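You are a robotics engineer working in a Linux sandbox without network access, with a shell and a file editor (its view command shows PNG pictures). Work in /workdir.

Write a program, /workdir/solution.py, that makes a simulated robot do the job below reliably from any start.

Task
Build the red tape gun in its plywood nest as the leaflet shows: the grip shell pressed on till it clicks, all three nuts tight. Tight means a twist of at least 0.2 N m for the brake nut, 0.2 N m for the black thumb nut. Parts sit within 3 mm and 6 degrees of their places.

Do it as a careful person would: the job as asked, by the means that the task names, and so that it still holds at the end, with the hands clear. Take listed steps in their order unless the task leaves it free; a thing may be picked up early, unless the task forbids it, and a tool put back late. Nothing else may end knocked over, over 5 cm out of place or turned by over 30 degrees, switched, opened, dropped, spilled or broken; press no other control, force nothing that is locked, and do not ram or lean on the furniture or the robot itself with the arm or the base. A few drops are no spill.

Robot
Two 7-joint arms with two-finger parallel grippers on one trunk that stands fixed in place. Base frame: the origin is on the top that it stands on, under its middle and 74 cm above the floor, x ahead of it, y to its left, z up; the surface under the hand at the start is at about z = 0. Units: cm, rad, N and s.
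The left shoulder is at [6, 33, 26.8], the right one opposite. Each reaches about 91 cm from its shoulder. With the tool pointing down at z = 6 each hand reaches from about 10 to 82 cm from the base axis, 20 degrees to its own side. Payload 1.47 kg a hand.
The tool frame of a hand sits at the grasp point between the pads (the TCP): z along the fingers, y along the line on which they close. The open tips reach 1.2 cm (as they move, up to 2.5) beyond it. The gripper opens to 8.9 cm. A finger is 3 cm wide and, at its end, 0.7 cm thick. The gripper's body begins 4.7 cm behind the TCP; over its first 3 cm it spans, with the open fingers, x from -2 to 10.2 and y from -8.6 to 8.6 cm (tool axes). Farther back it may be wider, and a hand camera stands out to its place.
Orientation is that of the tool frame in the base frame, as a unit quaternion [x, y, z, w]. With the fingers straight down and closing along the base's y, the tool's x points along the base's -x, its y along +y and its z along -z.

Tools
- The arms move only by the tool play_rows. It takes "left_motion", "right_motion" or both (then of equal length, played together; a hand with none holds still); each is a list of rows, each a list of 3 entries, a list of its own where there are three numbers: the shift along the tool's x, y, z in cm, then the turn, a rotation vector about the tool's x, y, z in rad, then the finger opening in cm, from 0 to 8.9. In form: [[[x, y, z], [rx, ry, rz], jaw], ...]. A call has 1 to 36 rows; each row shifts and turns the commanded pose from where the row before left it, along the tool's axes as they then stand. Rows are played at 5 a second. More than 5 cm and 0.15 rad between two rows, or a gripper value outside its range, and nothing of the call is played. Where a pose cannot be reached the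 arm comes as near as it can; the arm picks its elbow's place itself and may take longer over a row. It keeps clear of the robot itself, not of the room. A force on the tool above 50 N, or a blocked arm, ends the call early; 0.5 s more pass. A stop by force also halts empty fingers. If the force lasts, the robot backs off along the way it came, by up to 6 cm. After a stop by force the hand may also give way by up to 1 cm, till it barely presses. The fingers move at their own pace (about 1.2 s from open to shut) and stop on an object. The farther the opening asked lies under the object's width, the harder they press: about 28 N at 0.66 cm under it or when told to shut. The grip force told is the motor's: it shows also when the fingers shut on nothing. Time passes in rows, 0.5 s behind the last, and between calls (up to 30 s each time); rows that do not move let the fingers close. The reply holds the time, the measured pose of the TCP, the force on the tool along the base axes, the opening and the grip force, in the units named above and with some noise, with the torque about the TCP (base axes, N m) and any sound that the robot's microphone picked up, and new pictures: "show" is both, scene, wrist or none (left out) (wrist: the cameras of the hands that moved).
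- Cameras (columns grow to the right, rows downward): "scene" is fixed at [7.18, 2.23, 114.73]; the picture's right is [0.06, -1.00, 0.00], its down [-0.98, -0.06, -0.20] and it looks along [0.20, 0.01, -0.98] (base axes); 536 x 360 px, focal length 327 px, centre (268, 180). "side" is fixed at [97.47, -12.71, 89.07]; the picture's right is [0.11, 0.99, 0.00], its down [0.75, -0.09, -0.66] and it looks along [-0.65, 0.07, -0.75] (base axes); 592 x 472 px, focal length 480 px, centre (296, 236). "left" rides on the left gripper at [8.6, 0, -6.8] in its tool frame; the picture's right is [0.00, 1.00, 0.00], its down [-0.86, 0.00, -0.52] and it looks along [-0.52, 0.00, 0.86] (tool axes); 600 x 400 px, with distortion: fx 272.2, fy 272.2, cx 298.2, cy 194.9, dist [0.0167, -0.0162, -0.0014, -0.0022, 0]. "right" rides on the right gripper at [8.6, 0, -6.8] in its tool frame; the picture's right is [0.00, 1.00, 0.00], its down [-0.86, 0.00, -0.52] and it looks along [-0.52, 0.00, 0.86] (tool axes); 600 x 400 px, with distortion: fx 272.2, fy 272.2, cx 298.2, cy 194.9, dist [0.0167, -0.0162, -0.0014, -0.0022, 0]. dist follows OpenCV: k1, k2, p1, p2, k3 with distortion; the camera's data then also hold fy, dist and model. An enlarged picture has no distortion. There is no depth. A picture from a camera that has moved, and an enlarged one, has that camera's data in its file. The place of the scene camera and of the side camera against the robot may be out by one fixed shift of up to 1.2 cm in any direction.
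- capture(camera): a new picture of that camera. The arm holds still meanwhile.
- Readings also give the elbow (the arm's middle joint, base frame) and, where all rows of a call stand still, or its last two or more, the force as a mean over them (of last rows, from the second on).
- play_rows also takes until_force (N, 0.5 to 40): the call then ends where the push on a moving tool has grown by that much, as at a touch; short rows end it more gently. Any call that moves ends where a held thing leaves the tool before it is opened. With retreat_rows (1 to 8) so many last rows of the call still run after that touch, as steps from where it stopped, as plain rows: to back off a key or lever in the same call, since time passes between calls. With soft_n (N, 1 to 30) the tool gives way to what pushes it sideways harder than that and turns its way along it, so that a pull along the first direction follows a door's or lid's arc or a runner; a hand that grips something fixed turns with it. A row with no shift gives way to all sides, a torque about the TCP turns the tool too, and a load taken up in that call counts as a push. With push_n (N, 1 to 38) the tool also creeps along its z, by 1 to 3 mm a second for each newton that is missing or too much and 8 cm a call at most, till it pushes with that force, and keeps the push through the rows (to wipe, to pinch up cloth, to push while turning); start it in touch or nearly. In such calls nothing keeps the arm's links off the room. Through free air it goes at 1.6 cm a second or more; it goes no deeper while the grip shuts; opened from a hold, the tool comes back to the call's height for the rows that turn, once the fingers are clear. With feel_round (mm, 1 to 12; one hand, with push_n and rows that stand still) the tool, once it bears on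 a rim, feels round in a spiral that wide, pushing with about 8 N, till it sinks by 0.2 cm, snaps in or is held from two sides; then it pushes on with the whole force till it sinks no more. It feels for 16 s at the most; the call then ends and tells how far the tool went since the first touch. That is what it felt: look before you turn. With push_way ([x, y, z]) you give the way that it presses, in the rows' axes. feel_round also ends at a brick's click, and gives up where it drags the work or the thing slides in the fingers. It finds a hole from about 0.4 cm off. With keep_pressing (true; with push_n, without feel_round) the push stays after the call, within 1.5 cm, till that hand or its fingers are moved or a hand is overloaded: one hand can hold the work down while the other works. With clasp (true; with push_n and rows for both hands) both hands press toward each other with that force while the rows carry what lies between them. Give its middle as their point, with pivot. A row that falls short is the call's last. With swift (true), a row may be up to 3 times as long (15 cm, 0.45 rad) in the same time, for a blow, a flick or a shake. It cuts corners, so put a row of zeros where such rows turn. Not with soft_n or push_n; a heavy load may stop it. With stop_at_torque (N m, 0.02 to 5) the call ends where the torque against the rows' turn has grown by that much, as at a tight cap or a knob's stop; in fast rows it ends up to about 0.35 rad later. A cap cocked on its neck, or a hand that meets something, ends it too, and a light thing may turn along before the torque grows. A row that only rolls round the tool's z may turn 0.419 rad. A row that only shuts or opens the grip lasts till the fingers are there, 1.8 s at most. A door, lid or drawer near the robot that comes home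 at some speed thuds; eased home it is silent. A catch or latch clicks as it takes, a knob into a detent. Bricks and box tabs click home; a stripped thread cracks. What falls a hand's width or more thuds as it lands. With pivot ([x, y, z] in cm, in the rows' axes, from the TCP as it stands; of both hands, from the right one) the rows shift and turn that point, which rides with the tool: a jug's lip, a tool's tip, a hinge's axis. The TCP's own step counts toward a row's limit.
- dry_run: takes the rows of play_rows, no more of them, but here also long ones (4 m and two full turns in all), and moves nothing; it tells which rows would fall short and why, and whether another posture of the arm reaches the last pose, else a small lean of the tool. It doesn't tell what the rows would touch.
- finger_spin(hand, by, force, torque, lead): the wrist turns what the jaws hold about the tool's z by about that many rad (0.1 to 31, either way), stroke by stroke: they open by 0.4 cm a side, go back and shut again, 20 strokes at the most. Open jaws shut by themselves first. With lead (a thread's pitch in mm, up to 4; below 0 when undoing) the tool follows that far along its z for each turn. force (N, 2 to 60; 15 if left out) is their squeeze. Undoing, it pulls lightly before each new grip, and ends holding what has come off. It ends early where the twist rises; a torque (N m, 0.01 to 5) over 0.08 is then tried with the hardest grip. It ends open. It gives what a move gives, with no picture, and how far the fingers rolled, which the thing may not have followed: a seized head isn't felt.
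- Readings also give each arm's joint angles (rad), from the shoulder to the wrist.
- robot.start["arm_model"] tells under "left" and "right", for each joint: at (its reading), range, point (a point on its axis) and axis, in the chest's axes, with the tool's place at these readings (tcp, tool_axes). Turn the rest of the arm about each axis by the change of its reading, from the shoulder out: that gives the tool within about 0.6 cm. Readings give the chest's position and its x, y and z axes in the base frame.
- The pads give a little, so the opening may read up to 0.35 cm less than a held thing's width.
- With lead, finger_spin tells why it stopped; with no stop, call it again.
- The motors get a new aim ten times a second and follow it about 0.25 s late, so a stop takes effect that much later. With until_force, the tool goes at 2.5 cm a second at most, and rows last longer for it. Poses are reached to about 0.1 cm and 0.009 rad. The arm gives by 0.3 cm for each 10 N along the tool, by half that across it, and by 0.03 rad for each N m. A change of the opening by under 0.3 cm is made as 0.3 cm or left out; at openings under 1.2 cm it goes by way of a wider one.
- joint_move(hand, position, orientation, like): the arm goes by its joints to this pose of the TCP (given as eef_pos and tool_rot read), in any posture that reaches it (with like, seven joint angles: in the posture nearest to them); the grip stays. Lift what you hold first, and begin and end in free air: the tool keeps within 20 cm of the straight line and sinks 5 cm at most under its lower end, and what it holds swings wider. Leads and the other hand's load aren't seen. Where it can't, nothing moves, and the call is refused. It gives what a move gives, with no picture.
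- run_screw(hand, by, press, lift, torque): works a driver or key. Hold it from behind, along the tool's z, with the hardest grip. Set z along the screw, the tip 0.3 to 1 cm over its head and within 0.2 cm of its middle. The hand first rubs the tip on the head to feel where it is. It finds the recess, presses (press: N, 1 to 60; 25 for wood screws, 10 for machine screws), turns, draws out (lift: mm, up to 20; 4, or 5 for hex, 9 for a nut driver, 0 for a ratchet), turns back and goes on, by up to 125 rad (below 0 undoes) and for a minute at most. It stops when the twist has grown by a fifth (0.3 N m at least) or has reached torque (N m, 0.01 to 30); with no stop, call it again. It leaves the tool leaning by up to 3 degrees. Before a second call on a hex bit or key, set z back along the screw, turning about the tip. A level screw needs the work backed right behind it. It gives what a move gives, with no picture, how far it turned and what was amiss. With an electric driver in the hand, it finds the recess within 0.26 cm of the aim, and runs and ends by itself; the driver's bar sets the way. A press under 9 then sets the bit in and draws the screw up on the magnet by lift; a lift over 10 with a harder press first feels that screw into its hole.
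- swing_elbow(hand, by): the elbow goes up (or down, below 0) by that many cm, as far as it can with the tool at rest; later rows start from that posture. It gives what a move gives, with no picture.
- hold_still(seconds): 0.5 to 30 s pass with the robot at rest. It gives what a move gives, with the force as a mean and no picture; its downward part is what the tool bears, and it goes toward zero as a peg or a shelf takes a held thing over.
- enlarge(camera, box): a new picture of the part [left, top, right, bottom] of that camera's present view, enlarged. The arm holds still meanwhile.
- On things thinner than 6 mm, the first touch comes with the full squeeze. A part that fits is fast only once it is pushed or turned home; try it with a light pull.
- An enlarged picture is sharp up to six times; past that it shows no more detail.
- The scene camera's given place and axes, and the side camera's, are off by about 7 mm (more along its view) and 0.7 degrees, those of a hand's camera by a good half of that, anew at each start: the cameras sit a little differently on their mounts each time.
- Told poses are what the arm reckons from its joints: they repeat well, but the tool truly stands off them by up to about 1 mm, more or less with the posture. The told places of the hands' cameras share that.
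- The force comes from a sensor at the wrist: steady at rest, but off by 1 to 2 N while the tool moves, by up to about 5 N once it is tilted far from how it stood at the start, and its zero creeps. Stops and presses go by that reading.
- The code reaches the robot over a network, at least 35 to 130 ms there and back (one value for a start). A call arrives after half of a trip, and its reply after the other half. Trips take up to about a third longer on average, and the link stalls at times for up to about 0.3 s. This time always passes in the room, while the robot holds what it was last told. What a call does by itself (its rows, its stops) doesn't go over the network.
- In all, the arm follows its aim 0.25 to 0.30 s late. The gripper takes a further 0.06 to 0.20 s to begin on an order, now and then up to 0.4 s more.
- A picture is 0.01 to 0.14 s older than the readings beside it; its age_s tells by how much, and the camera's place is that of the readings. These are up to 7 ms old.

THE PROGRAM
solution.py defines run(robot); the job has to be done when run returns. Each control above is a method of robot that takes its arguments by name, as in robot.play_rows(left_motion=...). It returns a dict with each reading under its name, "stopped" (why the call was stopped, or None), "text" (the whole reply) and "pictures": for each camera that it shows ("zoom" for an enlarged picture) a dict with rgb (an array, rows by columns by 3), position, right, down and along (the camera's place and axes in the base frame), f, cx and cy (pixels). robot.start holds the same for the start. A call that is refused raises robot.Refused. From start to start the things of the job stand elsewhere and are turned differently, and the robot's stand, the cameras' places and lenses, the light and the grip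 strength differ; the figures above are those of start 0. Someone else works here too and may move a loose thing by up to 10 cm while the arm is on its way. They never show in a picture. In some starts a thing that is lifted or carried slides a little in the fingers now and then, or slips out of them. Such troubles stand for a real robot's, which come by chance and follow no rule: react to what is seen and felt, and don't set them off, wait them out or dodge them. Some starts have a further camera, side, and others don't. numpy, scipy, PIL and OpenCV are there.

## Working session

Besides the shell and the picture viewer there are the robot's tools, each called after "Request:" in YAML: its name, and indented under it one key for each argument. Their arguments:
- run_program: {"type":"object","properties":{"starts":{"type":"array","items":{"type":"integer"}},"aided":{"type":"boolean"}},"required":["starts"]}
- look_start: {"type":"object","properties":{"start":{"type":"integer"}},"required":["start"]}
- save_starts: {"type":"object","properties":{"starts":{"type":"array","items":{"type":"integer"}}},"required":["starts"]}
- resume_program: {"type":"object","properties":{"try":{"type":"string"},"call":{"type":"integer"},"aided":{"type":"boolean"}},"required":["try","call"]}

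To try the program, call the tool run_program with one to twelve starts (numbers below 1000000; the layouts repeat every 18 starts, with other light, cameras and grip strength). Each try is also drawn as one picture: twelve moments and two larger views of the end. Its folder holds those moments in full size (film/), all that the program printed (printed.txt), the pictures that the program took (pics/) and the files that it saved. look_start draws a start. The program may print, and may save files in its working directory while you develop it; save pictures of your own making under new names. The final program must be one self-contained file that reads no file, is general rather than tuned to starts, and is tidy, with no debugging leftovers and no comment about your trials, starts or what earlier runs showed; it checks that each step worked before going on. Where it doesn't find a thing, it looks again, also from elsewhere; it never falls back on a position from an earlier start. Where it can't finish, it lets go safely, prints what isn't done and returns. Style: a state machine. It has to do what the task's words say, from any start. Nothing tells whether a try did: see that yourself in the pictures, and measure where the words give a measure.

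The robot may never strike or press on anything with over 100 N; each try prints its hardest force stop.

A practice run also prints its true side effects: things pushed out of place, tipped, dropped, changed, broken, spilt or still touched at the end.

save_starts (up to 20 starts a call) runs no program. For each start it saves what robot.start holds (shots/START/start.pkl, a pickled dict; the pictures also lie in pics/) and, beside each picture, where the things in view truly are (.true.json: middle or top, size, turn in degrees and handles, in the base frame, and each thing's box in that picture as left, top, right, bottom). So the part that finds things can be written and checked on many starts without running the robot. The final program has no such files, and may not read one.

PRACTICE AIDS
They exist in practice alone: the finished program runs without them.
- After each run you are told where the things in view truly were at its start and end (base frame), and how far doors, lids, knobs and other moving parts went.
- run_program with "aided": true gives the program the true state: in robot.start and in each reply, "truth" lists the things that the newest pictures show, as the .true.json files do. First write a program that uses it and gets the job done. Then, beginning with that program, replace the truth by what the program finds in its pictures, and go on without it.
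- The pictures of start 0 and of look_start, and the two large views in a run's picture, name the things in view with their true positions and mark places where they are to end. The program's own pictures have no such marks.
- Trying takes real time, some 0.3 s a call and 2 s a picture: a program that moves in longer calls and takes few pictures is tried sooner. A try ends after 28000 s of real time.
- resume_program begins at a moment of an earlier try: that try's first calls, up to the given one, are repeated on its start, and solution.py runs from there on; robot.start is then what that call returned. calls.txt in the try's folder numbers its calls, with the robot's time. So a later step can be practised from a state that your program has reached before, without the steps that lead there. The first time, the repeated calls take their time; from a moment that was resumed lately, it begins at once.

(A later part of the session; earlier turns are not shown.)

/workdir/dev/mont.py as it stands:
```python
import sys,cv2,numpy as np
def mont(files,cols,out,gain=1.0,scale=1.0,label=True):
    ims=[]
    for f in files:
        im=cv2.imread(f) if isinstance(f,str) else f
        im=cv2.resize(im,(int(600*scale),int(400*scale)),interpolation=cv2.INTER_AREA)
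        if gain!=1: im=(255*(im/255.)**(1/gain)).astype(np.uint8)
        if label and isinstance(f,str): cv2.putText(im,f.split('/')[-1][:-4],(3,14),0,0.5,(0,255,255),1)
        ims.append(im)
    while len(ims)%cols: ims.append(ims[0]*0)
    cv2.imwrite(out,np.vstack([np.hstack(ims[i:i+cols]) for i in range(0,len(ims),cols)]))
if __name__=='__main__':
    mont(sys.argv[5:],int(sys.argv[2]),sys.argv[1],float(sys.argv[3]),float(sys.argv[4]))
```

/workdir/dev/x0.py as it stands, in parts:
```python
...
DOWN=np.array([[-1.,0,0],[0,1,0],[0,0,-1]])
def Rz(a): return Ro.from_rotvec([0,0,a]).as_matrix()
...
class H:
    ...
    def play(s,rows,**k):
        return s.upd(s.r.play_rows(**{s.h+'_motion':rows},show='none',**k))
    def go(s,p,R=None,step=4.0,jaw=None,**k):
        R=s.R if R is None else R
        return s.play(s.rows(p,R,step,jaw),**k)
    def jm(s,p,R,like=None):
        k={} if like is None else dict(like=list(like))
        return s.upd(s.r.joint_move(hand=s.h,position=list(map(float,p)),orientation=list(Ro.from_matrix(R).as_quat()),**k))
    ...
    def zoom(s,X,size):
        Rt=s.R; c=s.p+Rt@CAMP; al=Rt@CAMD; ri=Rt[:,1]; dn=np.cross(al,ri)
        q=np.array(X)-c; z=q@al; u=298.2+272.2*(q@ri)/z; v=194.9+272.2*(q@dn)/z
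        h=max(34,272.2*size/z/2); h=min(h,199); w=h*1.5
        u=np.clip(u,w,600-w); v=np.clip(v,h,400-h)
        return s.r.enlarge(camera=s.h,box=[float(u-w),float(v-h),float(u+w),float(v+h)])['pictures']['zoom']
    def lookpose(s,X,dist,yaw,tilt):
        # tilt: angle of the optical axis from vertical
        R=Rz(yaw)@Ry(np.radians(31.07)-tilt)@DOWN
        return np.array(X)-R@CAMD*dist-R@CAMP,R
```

View /workdir/pics/m.png

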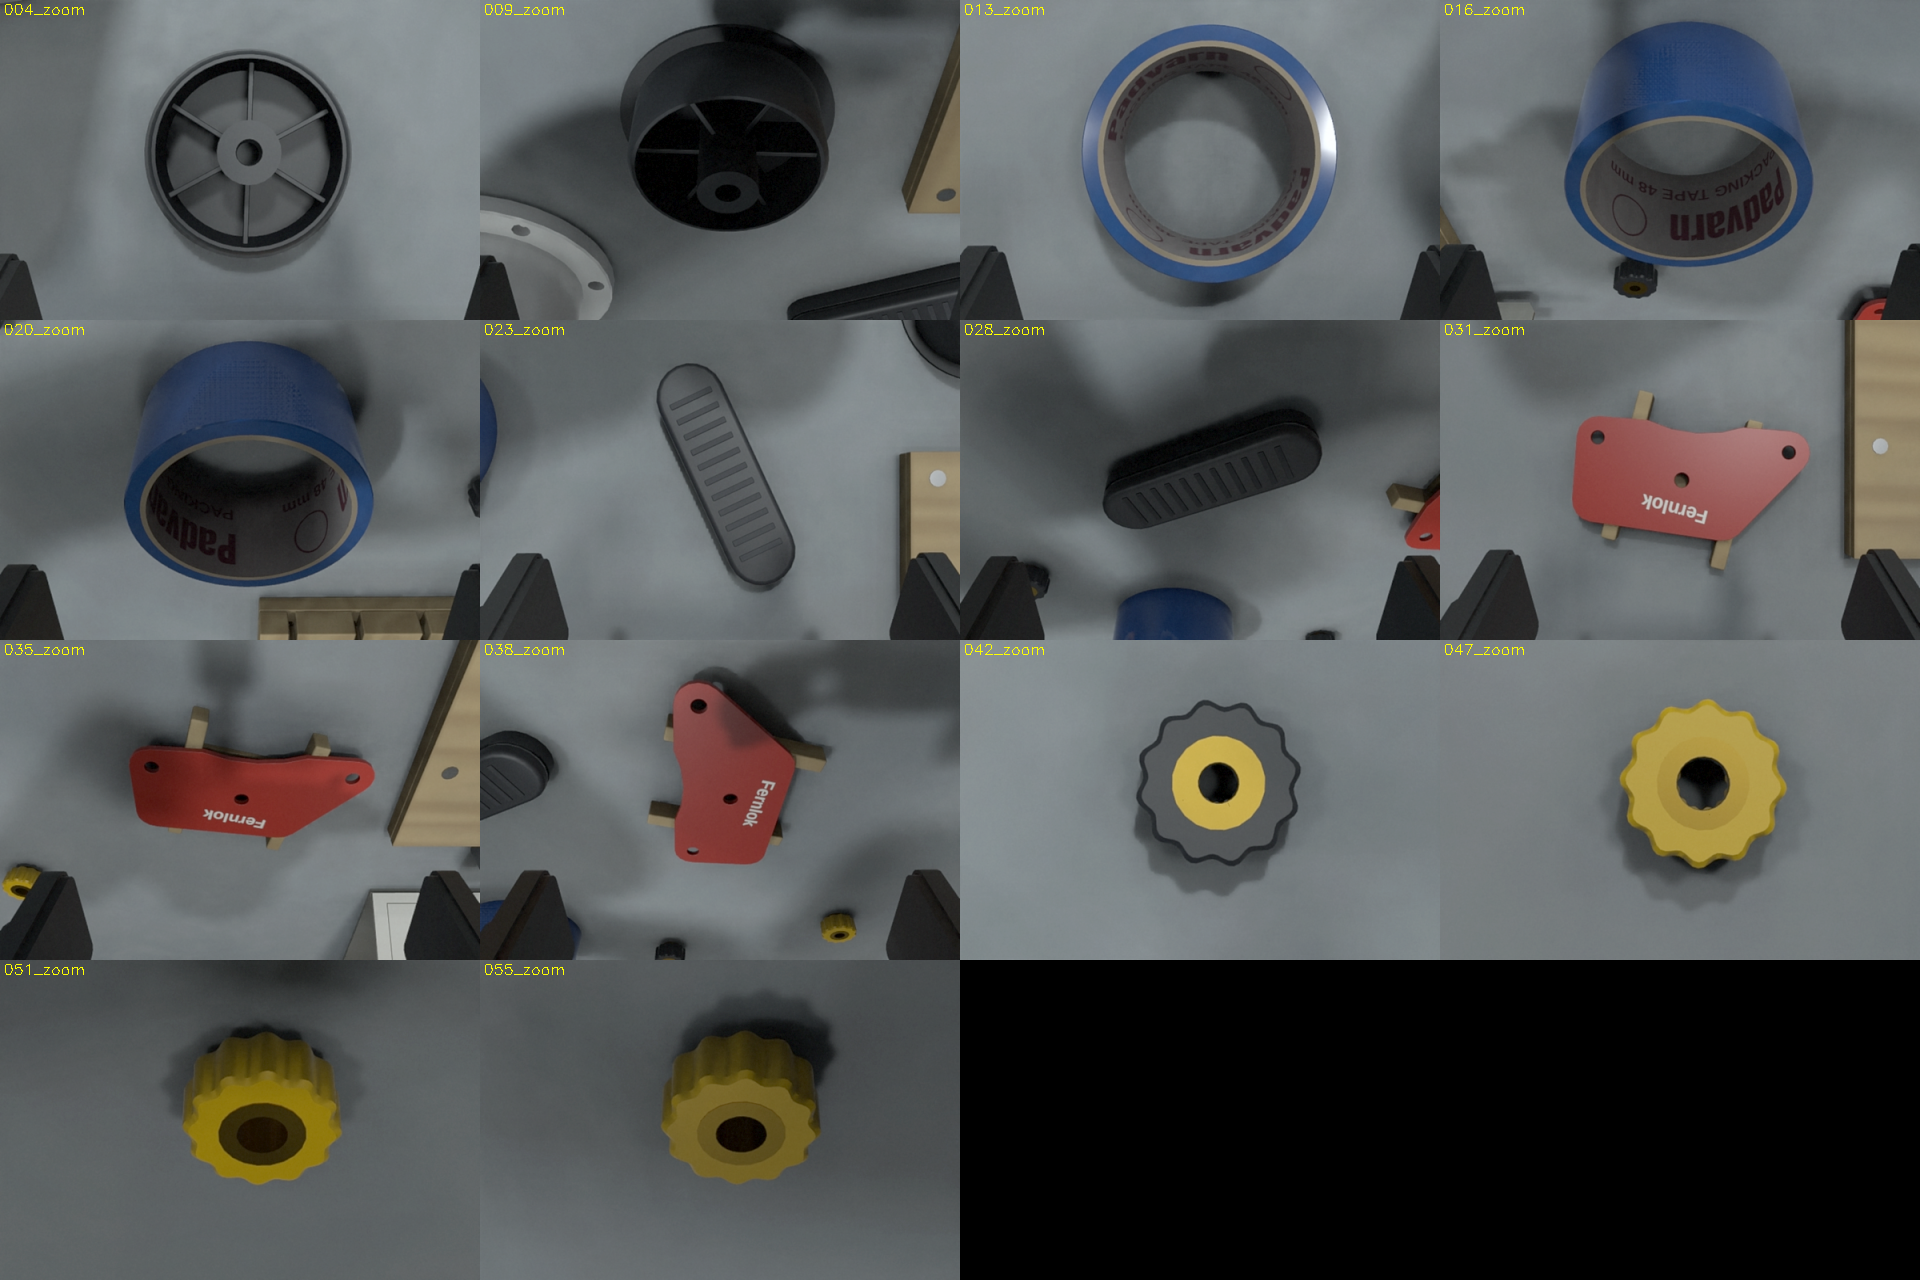

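View /workdir/pics/m2.png

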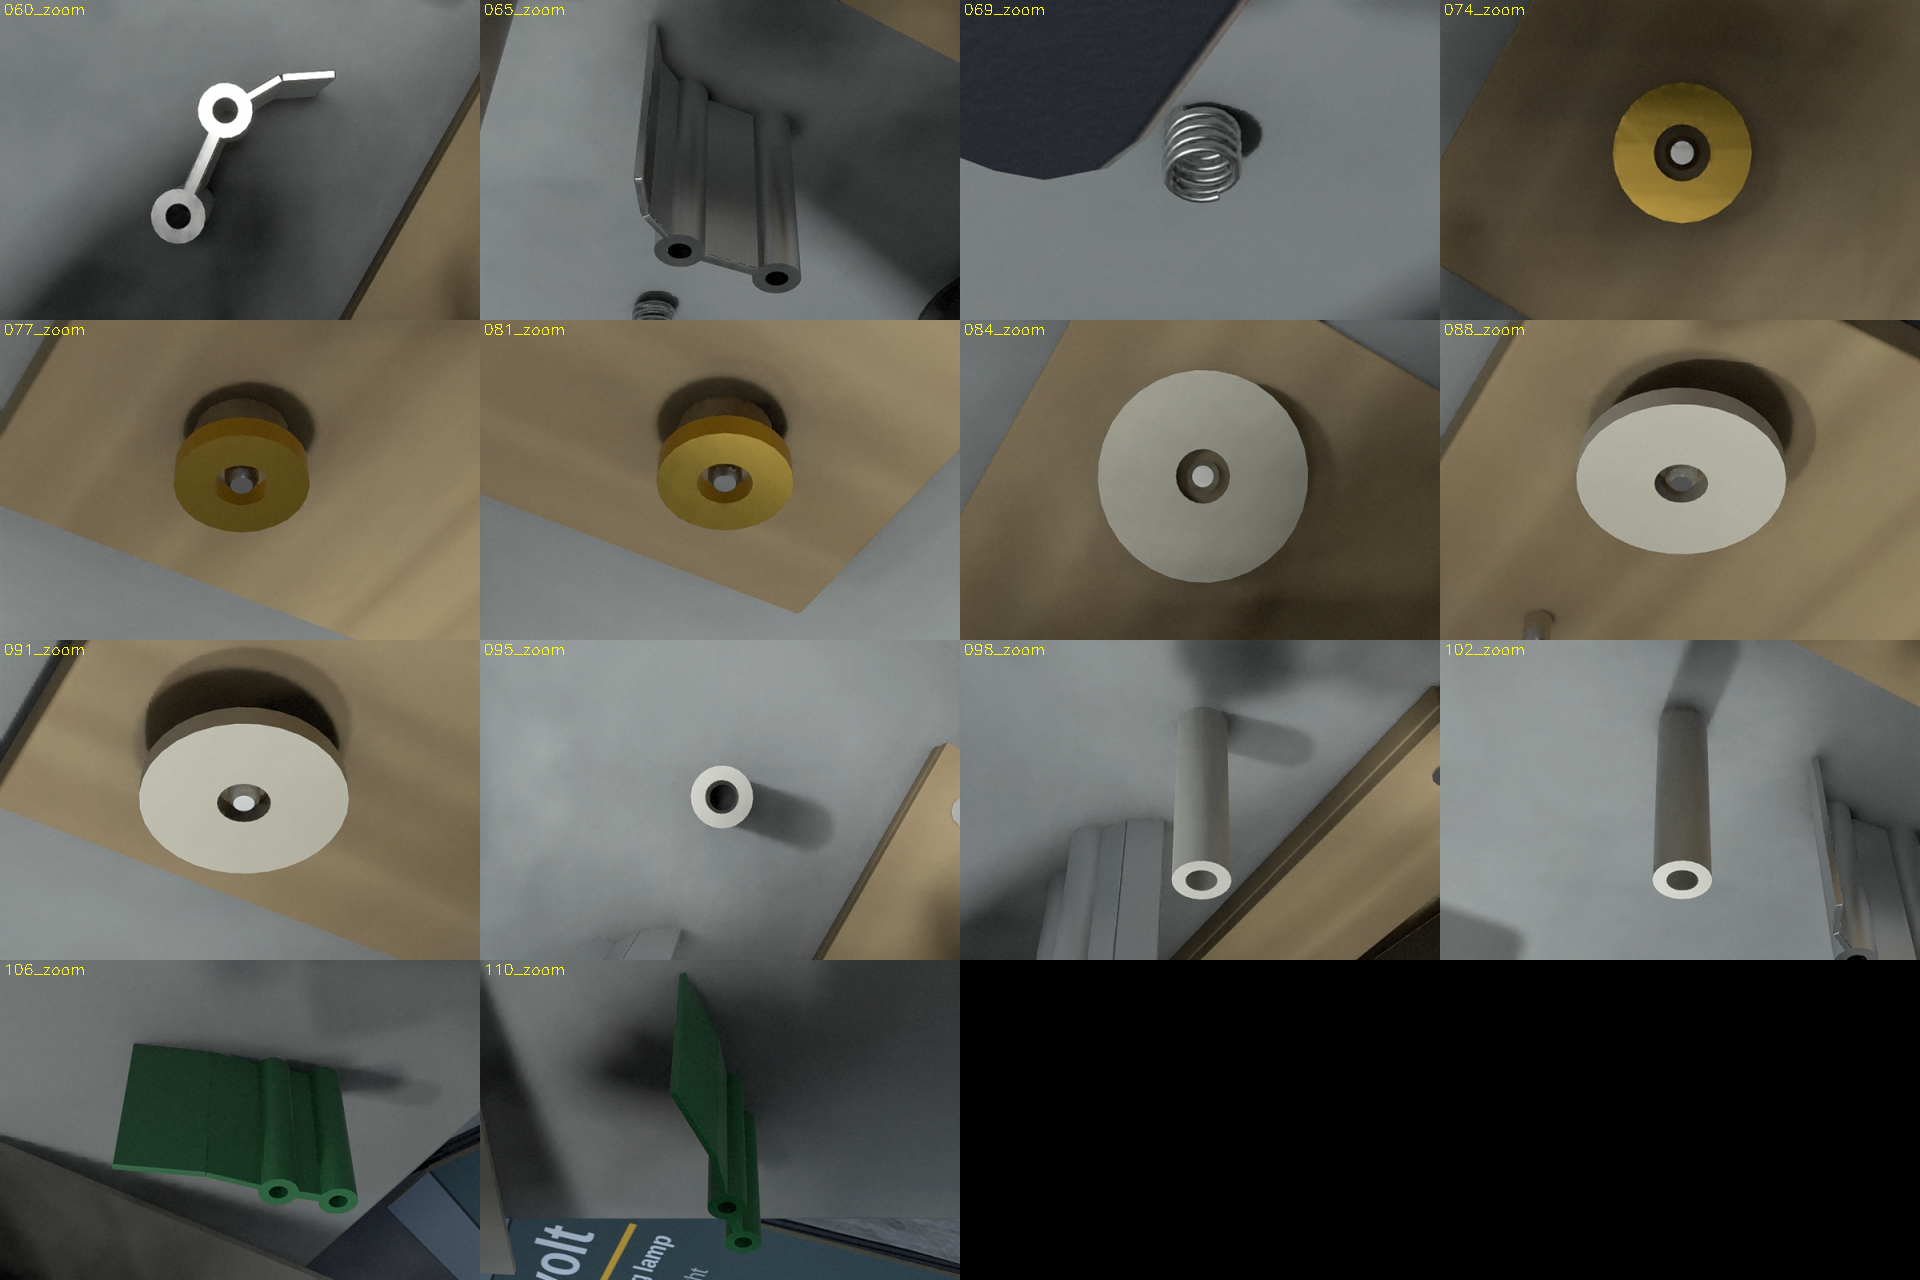

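```bash
cd /workdir; python3 - <<'E'
import cv2,numpy as np
ims=[cv2.resize(cv2.imread(f'shots/{s}/pics/000_side.png'),(592,472)) for s in (1,2,7,8,9,16)]
cv2.imwrite('pics/m.png',np.vstack([np.hstack(ims[:3]),np.hstack(ims[3:])]))
E
for s in 0 1 2 3 4 5 6 7 8 9 10 11 12 13 14 15 16 17; do python3 -c "
import json
a=json.load(open('shots/$s/pics/000_scene.json'));b=json.load(open('shots/$s/pics/000_side.json'));c=json.load(open('shots/$s/pics/000_left.json'));d=json.load(open('shots/$s/pics/000_right.json'))
print($s,a['position'],a['f'],b['position'],b['f'],c['f'],c['cx'],c['cy'],c['dist'],d['f'])"; done
```

```text
0 [7.18, 2.23, 114.73] 327.3 [97.47, -12.71, 89.07] 479.6 272.2 298.2 194.9 [0.0167, -0.0162, -0.0014, -0.0022, 0] 272.2
1 [-7.82, -14.28, 106.46] 441.9 [117.73, -29.76, 102.65] 648.4 272.2 298.2 194.9 [0.0167, -0.0162, -0.0014, -0.0022, 0] 272.2
2 [-4.69, 11.47, 108.64] 422.2 [93.59, 11.06, 85.35] 446.4 272.2 298.2 194.9 [0.0167, -0.0162, -0.0014, -0.0022, 0] 272.2
3 [-12.56, -9.63, 111.62] 492.2 [85.31, -4.66, 99.27] 540.1 272.2 298.2 194.9 [0.0167, -0.0162, -0.0014, -0.0022, 0] 272.2
4 [-4.52, 24.04, 104.48] 409.0 [95.57, 5.48, 81.94] 529.1 272.2 298.2 194.9 [0.0167, -0.0162, -0.0014, -0.0022, 0] 272.2
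5 [-1.83, -15.5, 117.77] 423.4 [2.19, 70.17, 67.12] 565.0 272.2 298.2 194.9 [0.0167, -0.0162, -0.0014, -0.0022, 0] 272.2
6 [24.97, -10.94, 116.01] 324.2 [-13.08, -85.51, 124.25] 620.8 272.2 298.2 194.9 [0.0167, -0.0162, -0.0014, -0.0022, 0] 272.2
7 [11.23, 9.17, 110.65] 445.7 [-31.89, 74.49, 51.32] 562.7 272.2 298.2 194.9 [0.0167, -0.0162, -0.0014, -0.0022, 0] 272.2
8 [30.36, 37.13, 116.77] 439.9 [1.61, 113.15, 78.64] 532.5 272.2 298.2 194.9 [0.0167, -0.0162, -0.0014, -0.0022, 0] 272.2
9 [-8.27, -3.49, 106.77] 494.5 [109.71, -2.78, 119.95] 648.4 272.2 298.2 194.9 [0.0167, -0.0162, -0.0014, -0.0022, 0] 272.2
10 [-6.41, 2.64, 111.89] 443.7 [90.97, 49.33, 64.68] 535.1 272.2 298.2 194.9 [0.0167, -0.0162, -0.0014, -0.0022, 0] 272.2
11 [98.33, 33.35, 80.63] 422.0 [-6.99, -3.6, 116.49] 648.4 272.2 298.2 194.9 [0.0167, -0.0162, -0.0014, -0.0022, 0] 272.2
12 [-17.68, -13.59, 139.4] 494.5 [73.75, 70.98, 74.51] 491.7 272.2 298.2 194.9 [0.0167, -0.0162, -0.0014, -0.0022, 0] 272.2
13 [60.37, -11.11, 148.6] 477.7 [-4.61, -95.18, 43.99] 554.6 272.2 298.2 194.9 [0.0167, -0.0162, -0.0014, -0.0022, 0] 272.2
14 [30.78, 30.15, 115.64] 438.7 [-5.26, 113.95, 46.07] 533.8 272.2 298.2 194.9 [0.0167, -0.0162, -0.0014, -0.0022, 0] 272.2
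15 [45.52, -48.35, 112.3] 307.6 [-26.2, 27.42, 87.35] 497.1 272.2 298.2 194.9 [0.0167, -0.0162, -0.0014, -0.0022, 0] 272.2
16 [-3.64, 2.15, 108.99] 445.5 [74.48, 65.29, 63.36] 545.6 272.2 298.2 194.9 [0.0167, -0.0162, -0.0014, -0.0022, 0] 272.2
17 [7.12, 26.94, 120.96] 494.5 [-30.55, 79.72, 77.12] 601.8 272.2 298.2 194.9 [0.0167, -0.0162, -0.0014, -0.0022, 0] 272.2
```

View /workdir/pics/m.png

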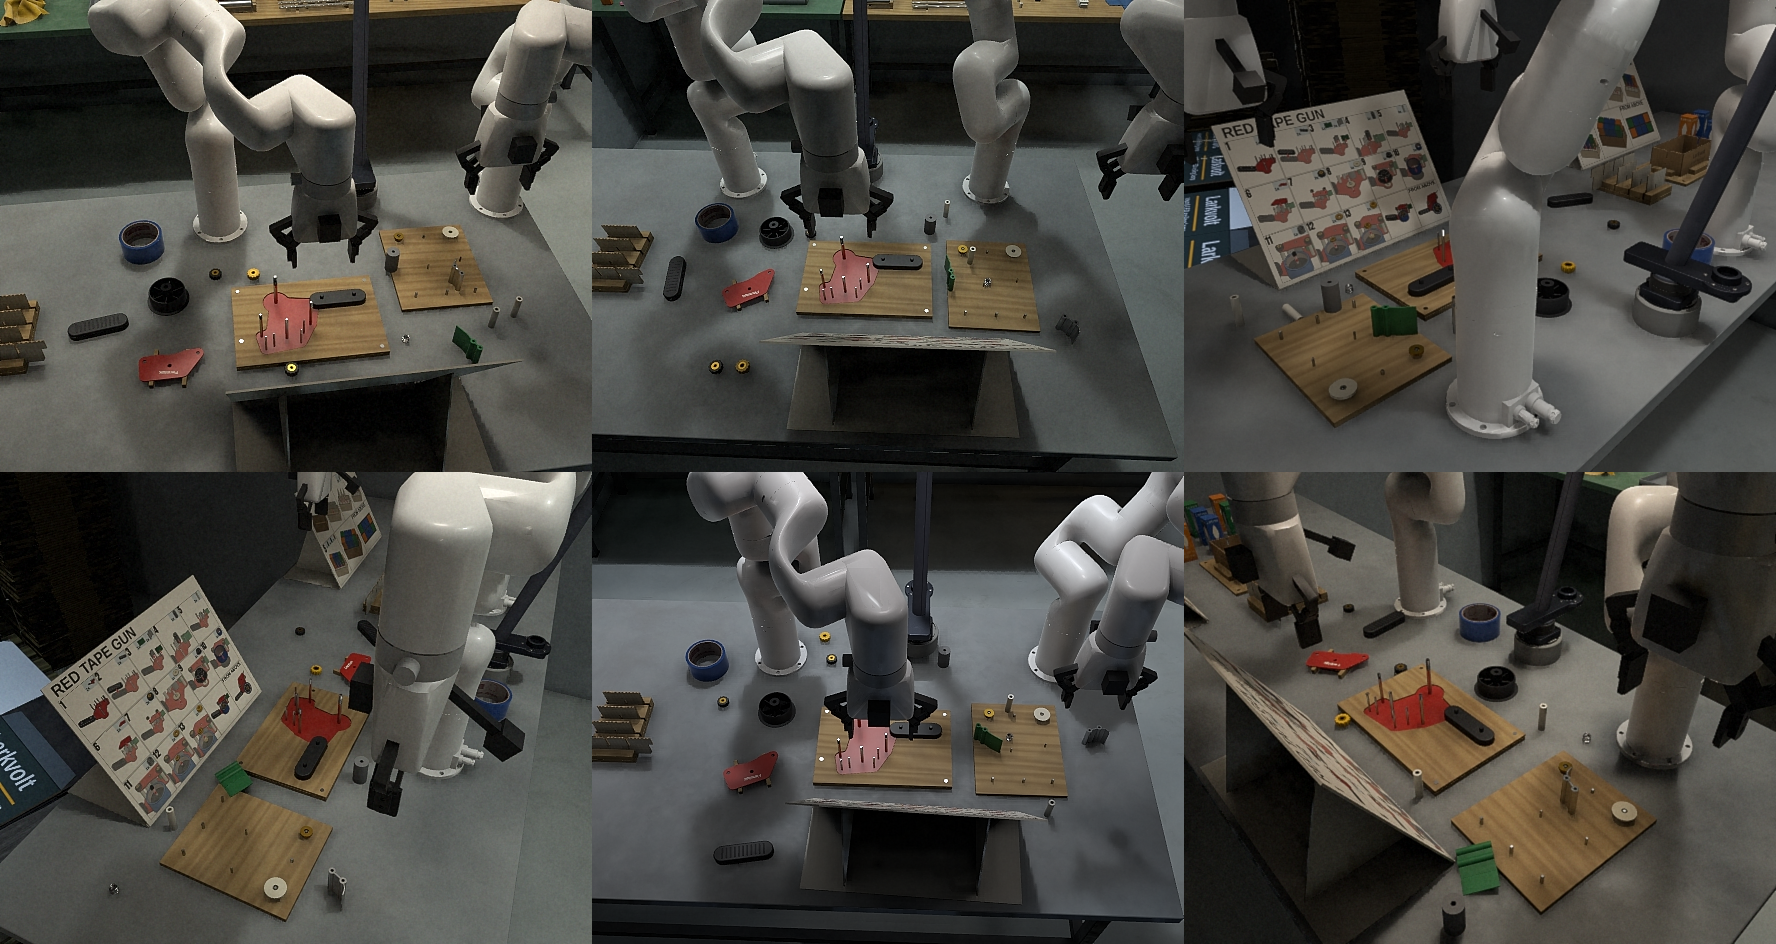

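```bash
cd /workdir
cat > dev/io.py <<'E'
E
rm dev/io.py; cat > dev/pio.py <<'E'
import json,cv2,numpy as np
def load(path):
    d=json.load(open(path+'.json')); d['rgb']=cv2.imread(path+'.png')[:,:,::-1].copy()
    for k in('position','right','down','along'): d[k]=np.array(d[k],float)
    return d
def rect(p,z,x0,x1,y0,y1,s):
    # rows: x descending, cols: y descending
    xs=np.arange(x1,x0,-1/s); ys=np.arange(y1,y0,-1/s)
    X=np.stack(np.broadcast_arrays(xs[:,None],ys[None,:],z),-1)-p['position']
    a=X@p['along']; u=p['cx']+p['f']*(X@p['right'])/a; v=p['cy']+p['f']*(X@p['down'])/a
    return cv2.remap(p['rgb'],u.astype(np.float32),v.astype(np.float32),cv2.INTER_CUBIC)
E
python3 - <<'E'
import pickle,numpy as np,sys
sys.path.insert(0,'dev')
from scipy.spatial.transform import Rotation as Ro
P=[];A=[]
for s in range(18):
    st=pickle.load(open(f'shots/{s}/start.pkl','rb'))
    for h in('left','right'):
        m=st['arm_model'][h]; T=np.array(m['tool_axes']).T; p=st['pictures'][h]
        R=Ro.from_quat(st[h+'_tool_rot']).as_matrix()
        P.append(R.T@(p['position']-st[h+'_eef_pos'])); A.append(np.r_[R.T@p['along'],R.T@p['right']])
print(np.mean(P,0),np.std(P,0),np.mean(A,0),np.std(A,0))
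from pio import *
p=load('runs/005_start0/pics/004_zoom')
a=rect(p,1.2,27.5,45,-23,3,50)
cv2.imwrite('pics/m.png',a[:,:,::-1])
E
```

```text
[ 8.65482948e+00  5.81259990e-03 -6.76463408e+00] [0.06094195 0.04648865 0.07364837] [-5.16921397e-01 -2.99765258e-04  8.56041250e-01 -2.05475944e-04
  1.00000111e+00  2.44510810e-04] [7.83678759e-04 8.12945820e-04 4.77540207e-04 7.51457572e-04
 2.32525494e-06 8.28174110e-04]
```

View /workdir/pics/m.png

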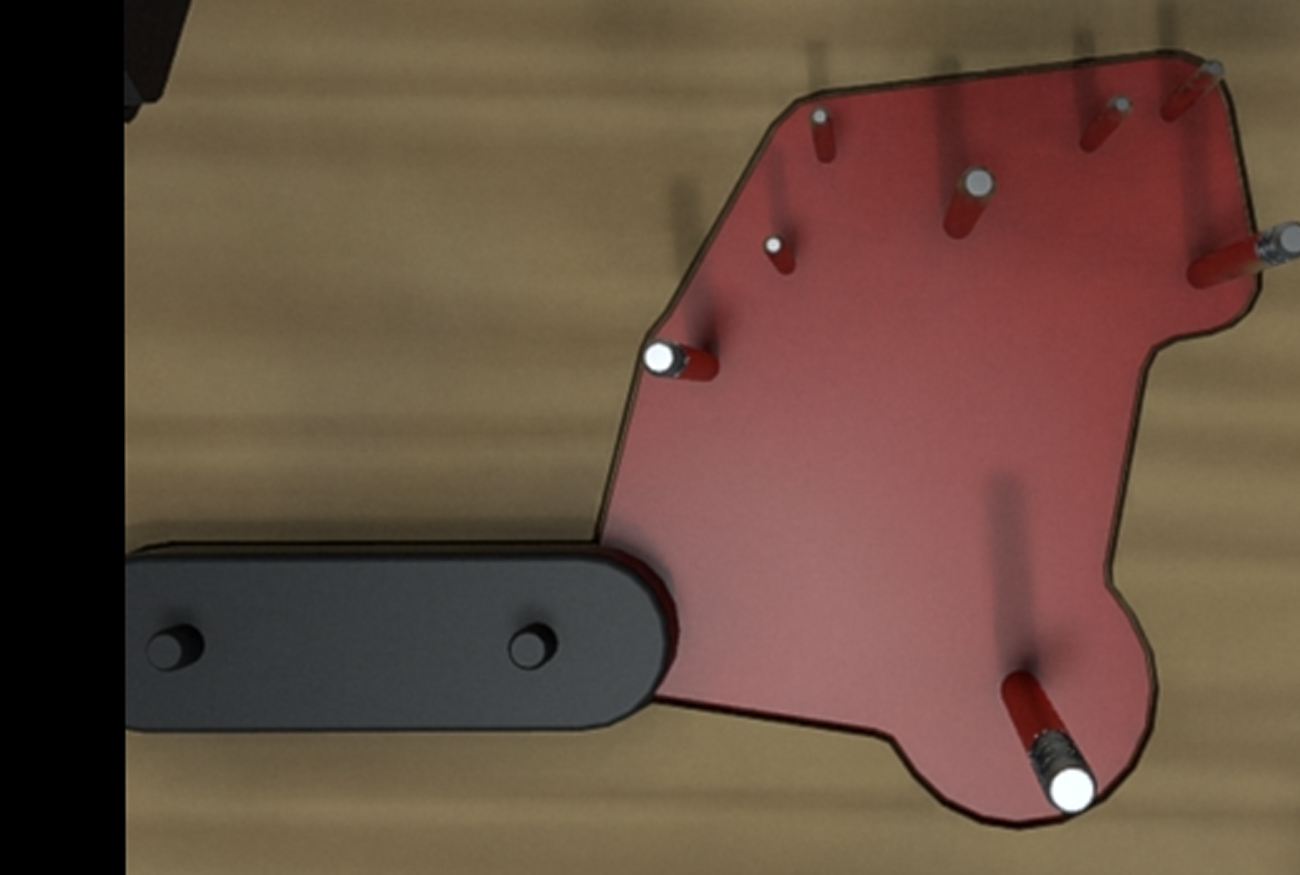

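```bash
cd /workdir; cat > dev/logger.py <<'E'

import pickle as _pk
class Logged:
    """dev only: records every call and reply"""
    def __init__(s,robot):
        s._r=robot; s.start=robot.start; s.Refused=robot.Refused; s._f=open('log.pkl','wb'); s._n=0
        s._dump('start',{},robot.start)
    def _dump(s,name,k,r):
        q={a:b for a,b in r.items() if a!='pictures'}
        q['pictures']={c:{a:b for a,b in p.items() if a!='rgb'} for c,p in r.get('pictures',{}).items()}
        _pk.dump((name,k,q),s._f); s._f.flush()
    def __getattr__(s,name):
        fn=getattr(s._r,name)
        def call(**k):
            try: r=fn(**k)
            except s.Refused as e:
                s._dump(name,k,{'refused':str(e)}); raise
            s._dump(name,k,r); return r
        return call
E
cat >> dev/pio.py <<'E'
import pickle,glob,os
def log(run):
    out=[]
    with open(f'{run}/log.pkl','rb') as f:
        while True:
            try: out.append(pickle.load(f))
            except EOFError: break
    return out
def zooms(run):
    """(picture, last readings, hand) of each enlarge call"""
    files=sorted(glob.glob(f'{run}/pics/*_zoom.png'),key=lambda f:int(os.path.basename(f).split('_')[0])); out=[]; last=None; i=0
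    for name,k,r in log(run):
        if 'left_eef_pos' in r: last=r
        if name=='enlarge' and 'refused' not in r:
            p=dict(r['pictures']['zoom']); p['file']=files[i]; p['rgb']=cv2.imread(files[i])[:,:,::-1].copy(); i+=1
            out.append((p,last,k['camera']))
    return out
E
cat dev/x0.py dev/logger.py > solution.py; cat >> solution.py <<'E'
def run(robot):
    robot=Logged(robot)
    L=H(robot,'left'); R=H(robot,'right')
    X=np.array([33,0,20.])
    p,Rm=L.lookpose(X+[0,-3,0],30,np.radians(-90),0); L.jm(p,Rm); L.play([[[0,0,0],[0,0,0],8.9]])
    for Rm in (np.array([[0,0,-1],[-1,0,0],[0,1,0]]).T*1.0, np.array([[-1,0,0],[0,0,1],[0,1,0]]).T*1.0):
        Rm[:,1]=np.cross(Rm[:,2],Rm[:,0])
        try: R.jm(X,Rm)
        except robot.Refused as e: print(e); continue
        for w in (8.9,5,2.6,0):
            R.play([[[0,0,0],[0,0,0],w]]); print(w,R.w,R.last['t'])
            L.zoom(X+[0,-4,0],21 if w==8.9 else 12)
        L.zoom(X+[0,-4,0],50)
    L.jm([30,40,32],DOWN)
    R.jm([33,-44,12],Rz(np.pi/2)@DOWN)
    for w in (0,1.3,2.6,3.6,5,7,8.9):
        R.go([33,-45,3.2],jaw=w); R.play([[[0,0,0],[0,0,0],w]])
        R.go([33,-45,0.5],step=0.1,until_force=3); z=R.p[2]; f=R.f
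        print(w,R.w,R.p,R.f,R.last['stopped'])
        if w in (0,2.6,8.9): R.zoom(R.p,50)
    R.go([35,-44,12])
    for i in range(10):
        rng=np.random.default_rng(i); R.jm([35+rng.normal(),-44+rng.normal(),12],DOWN); c=R.p.copy()
        s=''
        for k in range(4):
            R.play([[[0,0,0.3],[0,0,0],8.9]]); s+=str((R.p-c).round(2))
        print(s)
    R.jm([35,-20,25],DOWN)
    X=np.array([36.5,-13,3])
    for A in (R,L):
      for yaw,tilt,d in ((0,0,30),(0,40,25),(-60,31,24),(-120,31,24),(180,25,26),(120,31,24),(60,31,24),(-90,5,28),(90,5,28)):
        p,Rm=A.lookpose(X,d,np.radians(yaw),np.radians(tilt))
        try: A.jm(p,Rm)
        except robot.Refused as e:
            print(yaw,e); continue
        A.play([[[0,0,0],[0,0,0],8.9]])
        A.zoom([36.5,-11,1],27); A.zoom([40,-16,4],11); A.zoom([31.5,-17,4],9); A.zoom([32,-5,3],11)
      R.jm([35,-45,30],DOWN)
E
```

```text
(no output)
```

Request:
run_program:
  starts: [0]
  aided: true

```text
start 0: the program crashed; ended at 0 s after 1 calls; force stops 0; side effects: none; picture: runs/007_start0/film.png
truly, at the start (base frame, cm): brake pad middle [27.5, 23.0, 2.0], turned -90.0 degrees; tape hub middle [18.5, -22.3, 2.0], turned 118.0 degrees; blue tape roll middle [25.2, -52.4, 2.4], turned -86.0 degrees; brake spring middle [12.7, -10.4, 0.6], turned 148.0 degrees; brass washer middle [27.5, 11.2, 2.0], turned -90.0 degrees; tape guide middle [22.2, -7.6, 2.5], turned 26.0 degrees; tape wiper middle [63.6, 25.7, 2.5], turned 176.0 degrees; rubber roller middle [47.8, -19.3, 2.5], turned -171.0 degrees; spacer sleeve middle [39.5, 29.0, 2.6], turned 145.0 degrees; spacer sleeve middle [22.2, -1.5, 2.6], turned -153.0 degrees; side plate middle [42.0, -35.4, 1.4], turned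 -105.0 degrees; brake nut middle [51.0, -50.6, 0.8], turned -79.0 degrees; black thumb nut middle [37.2, -55.4, 0.8], turned -158.0 degrees; black thumb nut middle [15.7, -45.7, 0.8], turned -65.0 degrees; grip shell middle [27.6, -35.7, 0.9], turned -155.0 degrees; peg board middle [35.8, 17.0, 1.2], turned -90.0 degrees
truly, at the end (base frame, cm): brake pad middle [27.5, 23.0, 2.0], turned -90.0 degrees; tape hub middle [18.5, -22.3, 2.0], turned 118.0 degrees; blue tape roll middle [25.2, -52.4, 2.4], turned -86.0 degrees; brake spring middle [12.7, -10.4, 0.6], turned 148.0 degrees; brass washer middle [27.5, 11.2, 2.0], turned -90.0 degrees; tape guide middle [22.2, -7.6, 2.5], turned 26.0 degrees; tape wiper middle [63.6, 25.7, 2.5], turned 176.0 degrees; rubber roller middle [47.8, -19.3, 2.5], turned -171.0 degrees; spacer sleeve middle [39.5, 29.0, 2.6], turned 145.0 degrees; spacer sleeve middle [22.2, -1.5, 2.6], turned -153.0 degrees; side plate middle [42.0, -35.4, 1.4], turned -105.0 degrees; brake nut middle [51.0, -50.6, 0.8], turned -79.0 degrees; black thumb nut middle [37.2, -55.4, 0.8], turned -158.0 degrees; black thumb nut middle [15.7, -45.7, 0.8], turned -65.0 degrees; grip shell middle [27.6, -35.7, 0.9], turned -155.0 degrees; peg board middle [35.8, 17.0, 1.2], turned -90.0 degrees
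Traceback (most recent call last):
  File "solution.py", line 66, in run
    p,Rm=L.lookpose(X+[0,-3,0],30,np.radians(-90),0); L.jm(p,Rm); L.play([[[0,0,0],[0,0,0],8.9]])
                                                      ~~~~^^^^^^
  File "solution.py", line 30, in jm
    return s.upd(s.r.joint_move(hand=s.h,position=list(map(float,p)),orientation=list(Ro.from_matrix(R).as_quat()),**k))
                 ~~~~~~~~~~~~~~^^^^^^^^^^^^^^^^^^^^^^^^^^^^^^^^^^^^^^^^^^^^^^^^^^^^^^^^^^^^^^^^^^^^^^^^^^^^^^^^^^^^^^^^
  File "solution.py", line 57, in call
    try: r=fn(**k)
           ~~^^^^^
Refused: it found no way there; nothing moved
```

```bash
cd /workdir; python3 - <<'E'
s=open('solution.py').read()
s=s.replace("""    X=np.array([33,0,20.])
    p,Rm=L.lookpose(X+[0,-3,0],30,np.radians(-90),0); L.jm(p,Rm); L.play([[[0,0,0],[0,0,0],8.9]])
""","""    X=np.array([38,8,17.])
    R.jm([35,-40,25],DOWN)
    p,Rm=L.lookpose(X+[0,-3,0],30,np.radians(0),0); L.jm(p,Rm); L.play([[[0,0,0],[0,0,0],8.9]])
""")
open('solution.py','w').write(s)
E
```

```text
(no output)
```

Request:
run_program:
  starts: [0]
  aided: true

```text
start 0: the program ran to its end; ended at 187 s after 211 calls; force stops 0; side effects: tg frame tipped; picture: runs/008_start0/film.png
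truly, at the start (base frame, cm): brake pad middle [27.5, 23.0, 2.0], turned -90.0 degrees; tape hub middle [18.5, -22.3, 2.0], turned 118.0 degrees; blue tape roll middle [25.2, -52.4, 2.4], turned -86.0 degrees; brake spring middle [12.7, -10.4, 0.6], turned 148.0 degrees; brass washer middle [27.5, 11.2, 2.0], turned -90.0 degrees; tape guide middle [22.2, -7.6, 2.5], turned 26.0 degrees; tape wiper middle [63.6, 25.7, 2.5], turned 176.0 degrees; rubber roller middle [47.8, -19.3, 2.5], turned -171.0 degrees; spacer sleeve middle [39.5, 29.0, 2.6], turned 145.0 degrees; spacer sleeve middle [22.2, -1.5, 2.6], turned -153.0 degrees; side plate middle [42.0, -35.4, 1.4], turned -105.0 degrees; brake nut middle [51.0, -50.6, 0.8], turned -79.0 degrees; black thumb nut middle [37.2, -55.4, 0.8], turned -158.0 degrees; black thumb nut middle [15.7, -45.7, 0.8], turned -65.0 degrees; grip shell middle [27.6, -35.7, 0.9], turned -155.0 degrees; peg board middle [35.8, 17.0, 1.2], turned -90.0 degrees
truly, at the end (base frame, cm): brake pad middle [27.5, 23.0, 2.0], turned -90.0 degrees; tape hub middle [18.5, -22.3, 2.0], turned 118.0 degrees; blue tape roll middle [25.2, -52.4, 2.4], turned -86.0 degrees; brake spring middle [12.7, -10.4, 0.6], turned 148.0 degrees; brass washer middle [27.5, 11.2, 2.0], turned -90.0 degrees; tape guide middle [22.2, -7.6, 2.5], turned 26.0 degrees; tape wiper middle [63.6, 25.7, 2.5], turned 176.0 degrees; rubber roller middle [47.8, -19.3, 2.5], turned -171.0 degrees; spacer sleeve middle [39.5, 29.0, 2.6], turned 145.0 degrees; spacer sleeve middle [22.2, -1.5, 2.6], turned -153.0 degrees; side plate middle [42.0, -35.4, 1.4], turned -105.0 degrees; brake nut middle [51.0, -50.6, 0.8], turned -79.0 degrees; black thumb nut middle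 [37.2, -55.4, 0.8], turned -158.0 degrees; black thumb nut middle [15.7, -45.7, 0.8], turned -65.0 degrees; grip shell middle [27.6, -35.7, 0.9], turned -155.0 degrees; tape gun frame middle [22.5, -17.9, 6.3], turned -32.0 degrees
8.9 8.88 8.9
5 4.99 10.4
2.6 2.59 11.7
0 0.0 13.0
8.9 8.88 17.7
5 4.99 19.1
2.6 2.59 20.6
0 0.0 22.0
0 0.0 [ 32.99 -44.97   2.47] [0.1 0.1 0.4] stopped in row 9 (right hand): the force on the tool changed by as much as was asked; the commanded pose now lies on the row's line, as far along as the tool got
1.3 1.28 [ 33.08 -45.03   2.52] [ 0.2 -0.2  0.5] stopped in row 9 (right hand): the force on the tool changed by as much as was asked; the commanded pose now lies on the row's line, as far along as the tool got
2.6 2.59 [ 32.97 -44.94   2.52] [-0.1 -0.6  0.7] stopped in row 9 (right hand): the force on the tool changed by as much as was asked; the commanded pose now lies on the row's line, as far along as the tool got
3.6 3.6 [ 33.04 -45.06   2.46] [-0.1 -0.1  2.2] stopped in row 9 (right hand): the force on the tool changed by as much as was asked; the commanded pose now lies on the row's line, as far along as the tool got
5 4.99 [ 32.96 -44.98   2.31] [ 0.  -0.2  0.7] stopped in row 11 (right hand): the force on the tool changed by as much as was asked; the commanded pose now lies on the row's line, as far along as the tool got
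7 7.01 [ 32.98 -44.99   1.89] [0.2 0.2 0.7] stopped in row 15 (right hand): the force on the tool changed by as much as was asked; the commanded pose now lies on the row's line, as far along as the tool got
8.9 8.88 [ 33.06 -45.01   1.23] [0.4 0.1 0.6] stopped in row 22 (right hand): the force on the tool changed by as much as was asked; the commanded pose now lies on the row's line, as far along as the tool got
[ 0.02 -0.01 -0.27][ 0.01 -0.03 -0.59][ 0.02 -0.02 -0.9 ][ 0.03 -0.03 -1.2 ]
[ 0.03 -0.01 -0.32][-0.01 -0.02 -0.62][-0.02  0.   -0.96][ 0.02  0.   -1.17]
[ 0.04 -0.02 -0.33][ 0.03  0.   -0.64][ 0.03  0.01 -0.96][ 0.03  0.   -1.27]
[-0.08 -0.01 -0.28][-0.05  0.09 -0.6 ][-0.04  0.08 -0.91][-0.02  0.08 -1.17]
[ 0.07 -0.02 -0.24][ 0.03  0.   -0.58][ 0.03 -0.01 -0.79][ 0.03 -0.03 -1.15]
[ 0.03 -0.05 -0.24][ 0.06 -0.06 -0.56][ 0.07 -0.08 -0.87][ 0.04 -0.03 -1.21]
[ 0.03 -0.04 -0.27][ 0.02 -0.03 -0.61][ 0.03 -0.03 -0.92][ 0.04 -0.04 -1.17]
[ 0.03 -0.01 -0.3 ][ 0.08 -0.05 -0.59][ 0.   -0.06 -0.9 ][-0.01 -0.07 -1.2 ]
[ 0.03  0.01 -0.2 ][ 0.04  0.   -0.51][ 0.01  0.02 -0.84][ 0.04  0.03 -1.14]
[ 0.02  0.   -0.31][ 0.1  -0.02 -0.64][ 0.04  0.08 -0.93][ 0.08  0.01 -1.26]
```

```bash
cd /workdir; F=($(ls runs/008_start0/pics/*zoom.png)); python3 dev/mont.py pics/m.png 4 1.6 0.8 ${F[@]:0:14}; head -24 runs/008_start0/calls.txt | tr '\n' ';'; python3 - <<'E'
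import sys; sys.path.insert(0,'dev')
from pio import *
from scipy.spatial.transform import Rotation as Ro
for n,k,r in log('runs/008_start0')[:30]:
    if n=='joint_move': print(n,k,r.get('right_joint angles'),r.get('t'),r.get('right_force'),r.get('sound'),r.get('stopped'))
Z=zooms('runs/008_start0')
for p,r,h in Z[10::8]:
    R=Ro.from_quat(r[h+'_tool_rot']).as_matrix(); print(h,(R.T@(p['position']-r[h+'_eef_pos'])).round(2),(R.T@p['along']).round(4))
E
```

```text
1 1.3 s joint_move;2 3.2 s joint_move;3 4.0 s play_rows;4 8.1 s joint_move;5 8.9 s play_rows;6 9.0 s enlarge;7 10.4 s play_rows;8 10.5 s enlarge;9 11.7 s play_rows;10 11.8 s enlarge;11 13.0 s play_rows;12 13.1 s enlarge;13 13.2 s enlarge;14 15.6 s joint_move;15 17.7 s play_rows;16 17.7 s enlarge;17 19.1 s play_rows;18 19.2 s enlarge;19 20.6 s play_rows;20 20.7 s enlarge;21 22.0 s play_rows;22 22.0 s enlarge;23 22.1 s enlarge;24 24.5 s joint_move;joint_move {'hand': 'right', 'position': [35.0, -40.0, 25.0], 'orientation': [np.float64(0.0), np.float64(1.0), np.float64(0.0), np.float64(0.0)]} [0.972, -1.084, -0.84, 2.464, -0.714, 1.571, -2.656] 1.3 [0.4, -0.4, -0.1] None None
joint_move {'hand': 'left', 'position': [41.85587743417631, 5.0, 36.73648710415838], 'orientation': [np.float64(0.0), np.float64(0.9634670267921164), np.float64(0.0), np.float64(-0.26782697452713583)]} [0.974, -1.08, -0.84, 2.464, -0.714, 1.571, -2.655] 3.2 [0.3, 0.0, 0.1] None None
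joint_move {'hand': 'right', 'position': [38.0, 8.0, 17.0], 'orientation': [np.float64(0.5), np.float64(-0.5), np.float64(-0.5), np.float64(-0.5)]} [-0.082, 0.37, 0.599, 2.442, 1.967, 1.216, 0.267] 8.1 [-0.2, 0.3, -0.8] None None
joint_move {'hand': 'right', 'position': [38.0, 8.0, 17.0], 'orientation': [np.float64(0.0), np.float64(0.7071067811865475), np.float64(0.7071067811865475), np.float64(0.0)]} [-0.494, 0.581, 1.031, 2.424, 1.871, 0.976, 1.759] 15.6 [0.0, 0.2, -0.8] None None
joint_move {'hand': 'left', 'position': [30.0, 40.0, 32.0], 'orientation': [np.float64(0.0), np.float64(1.0), np.float64(0.0), np.float64(0.0)]} [-0.492, 0.579, 1.03, 2.423, 1.871, 0.976, 1.758] 24.5 [0.1, 0.4, -0.9] None None
joint_move {'hand': 'right', 'position': [33.0, -44.0, 12.0], 'orientation': [np.float64(-0.7071067811865475), np.float64(0.7071067811865477), np.float64(0.0), np.float64(0.0)]} [-1.171, -0.634, 0.824, 2.78, 0.581, 0.911, 0.737] 26.8 [0.1, 0.2, 0.0] None None
right [ 8.68 -0.1  -6.83] [-0.5179  0.0024  0.8554]
right [ 8.57 -0.05 -6.83] [-5.174e-01 -2.000e-04  8.557e-01]
right [ 8.66  0.12 -6.88] [-5.184e-01  4.000e-04  8.551e-01]
right [ 8.72 -0.09 -6.85] [-0.5173  0.0016  0.8558]
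right [ 8.7   0.09 -6.86] [-0.5189 -0.0018  0.8548]
left [ 8.65  0.06 -6.65] [-5.161e-01  1.000e-04  8.565e-01]
left [ 8.75  0.02 -6.68] [-0.5169 -0.0022  0.856 ]
left [ 8.61 -0.07 -6.7 ] [-0.517   0.0016  0.856 ]
left [ 8.64  0.08 -6.71] [-5.158e-01  6.000e-04  8.567e-01]
left [ 8.56  0.06 -6.7 ] [-0.5177  0.0019  0.8555]
```

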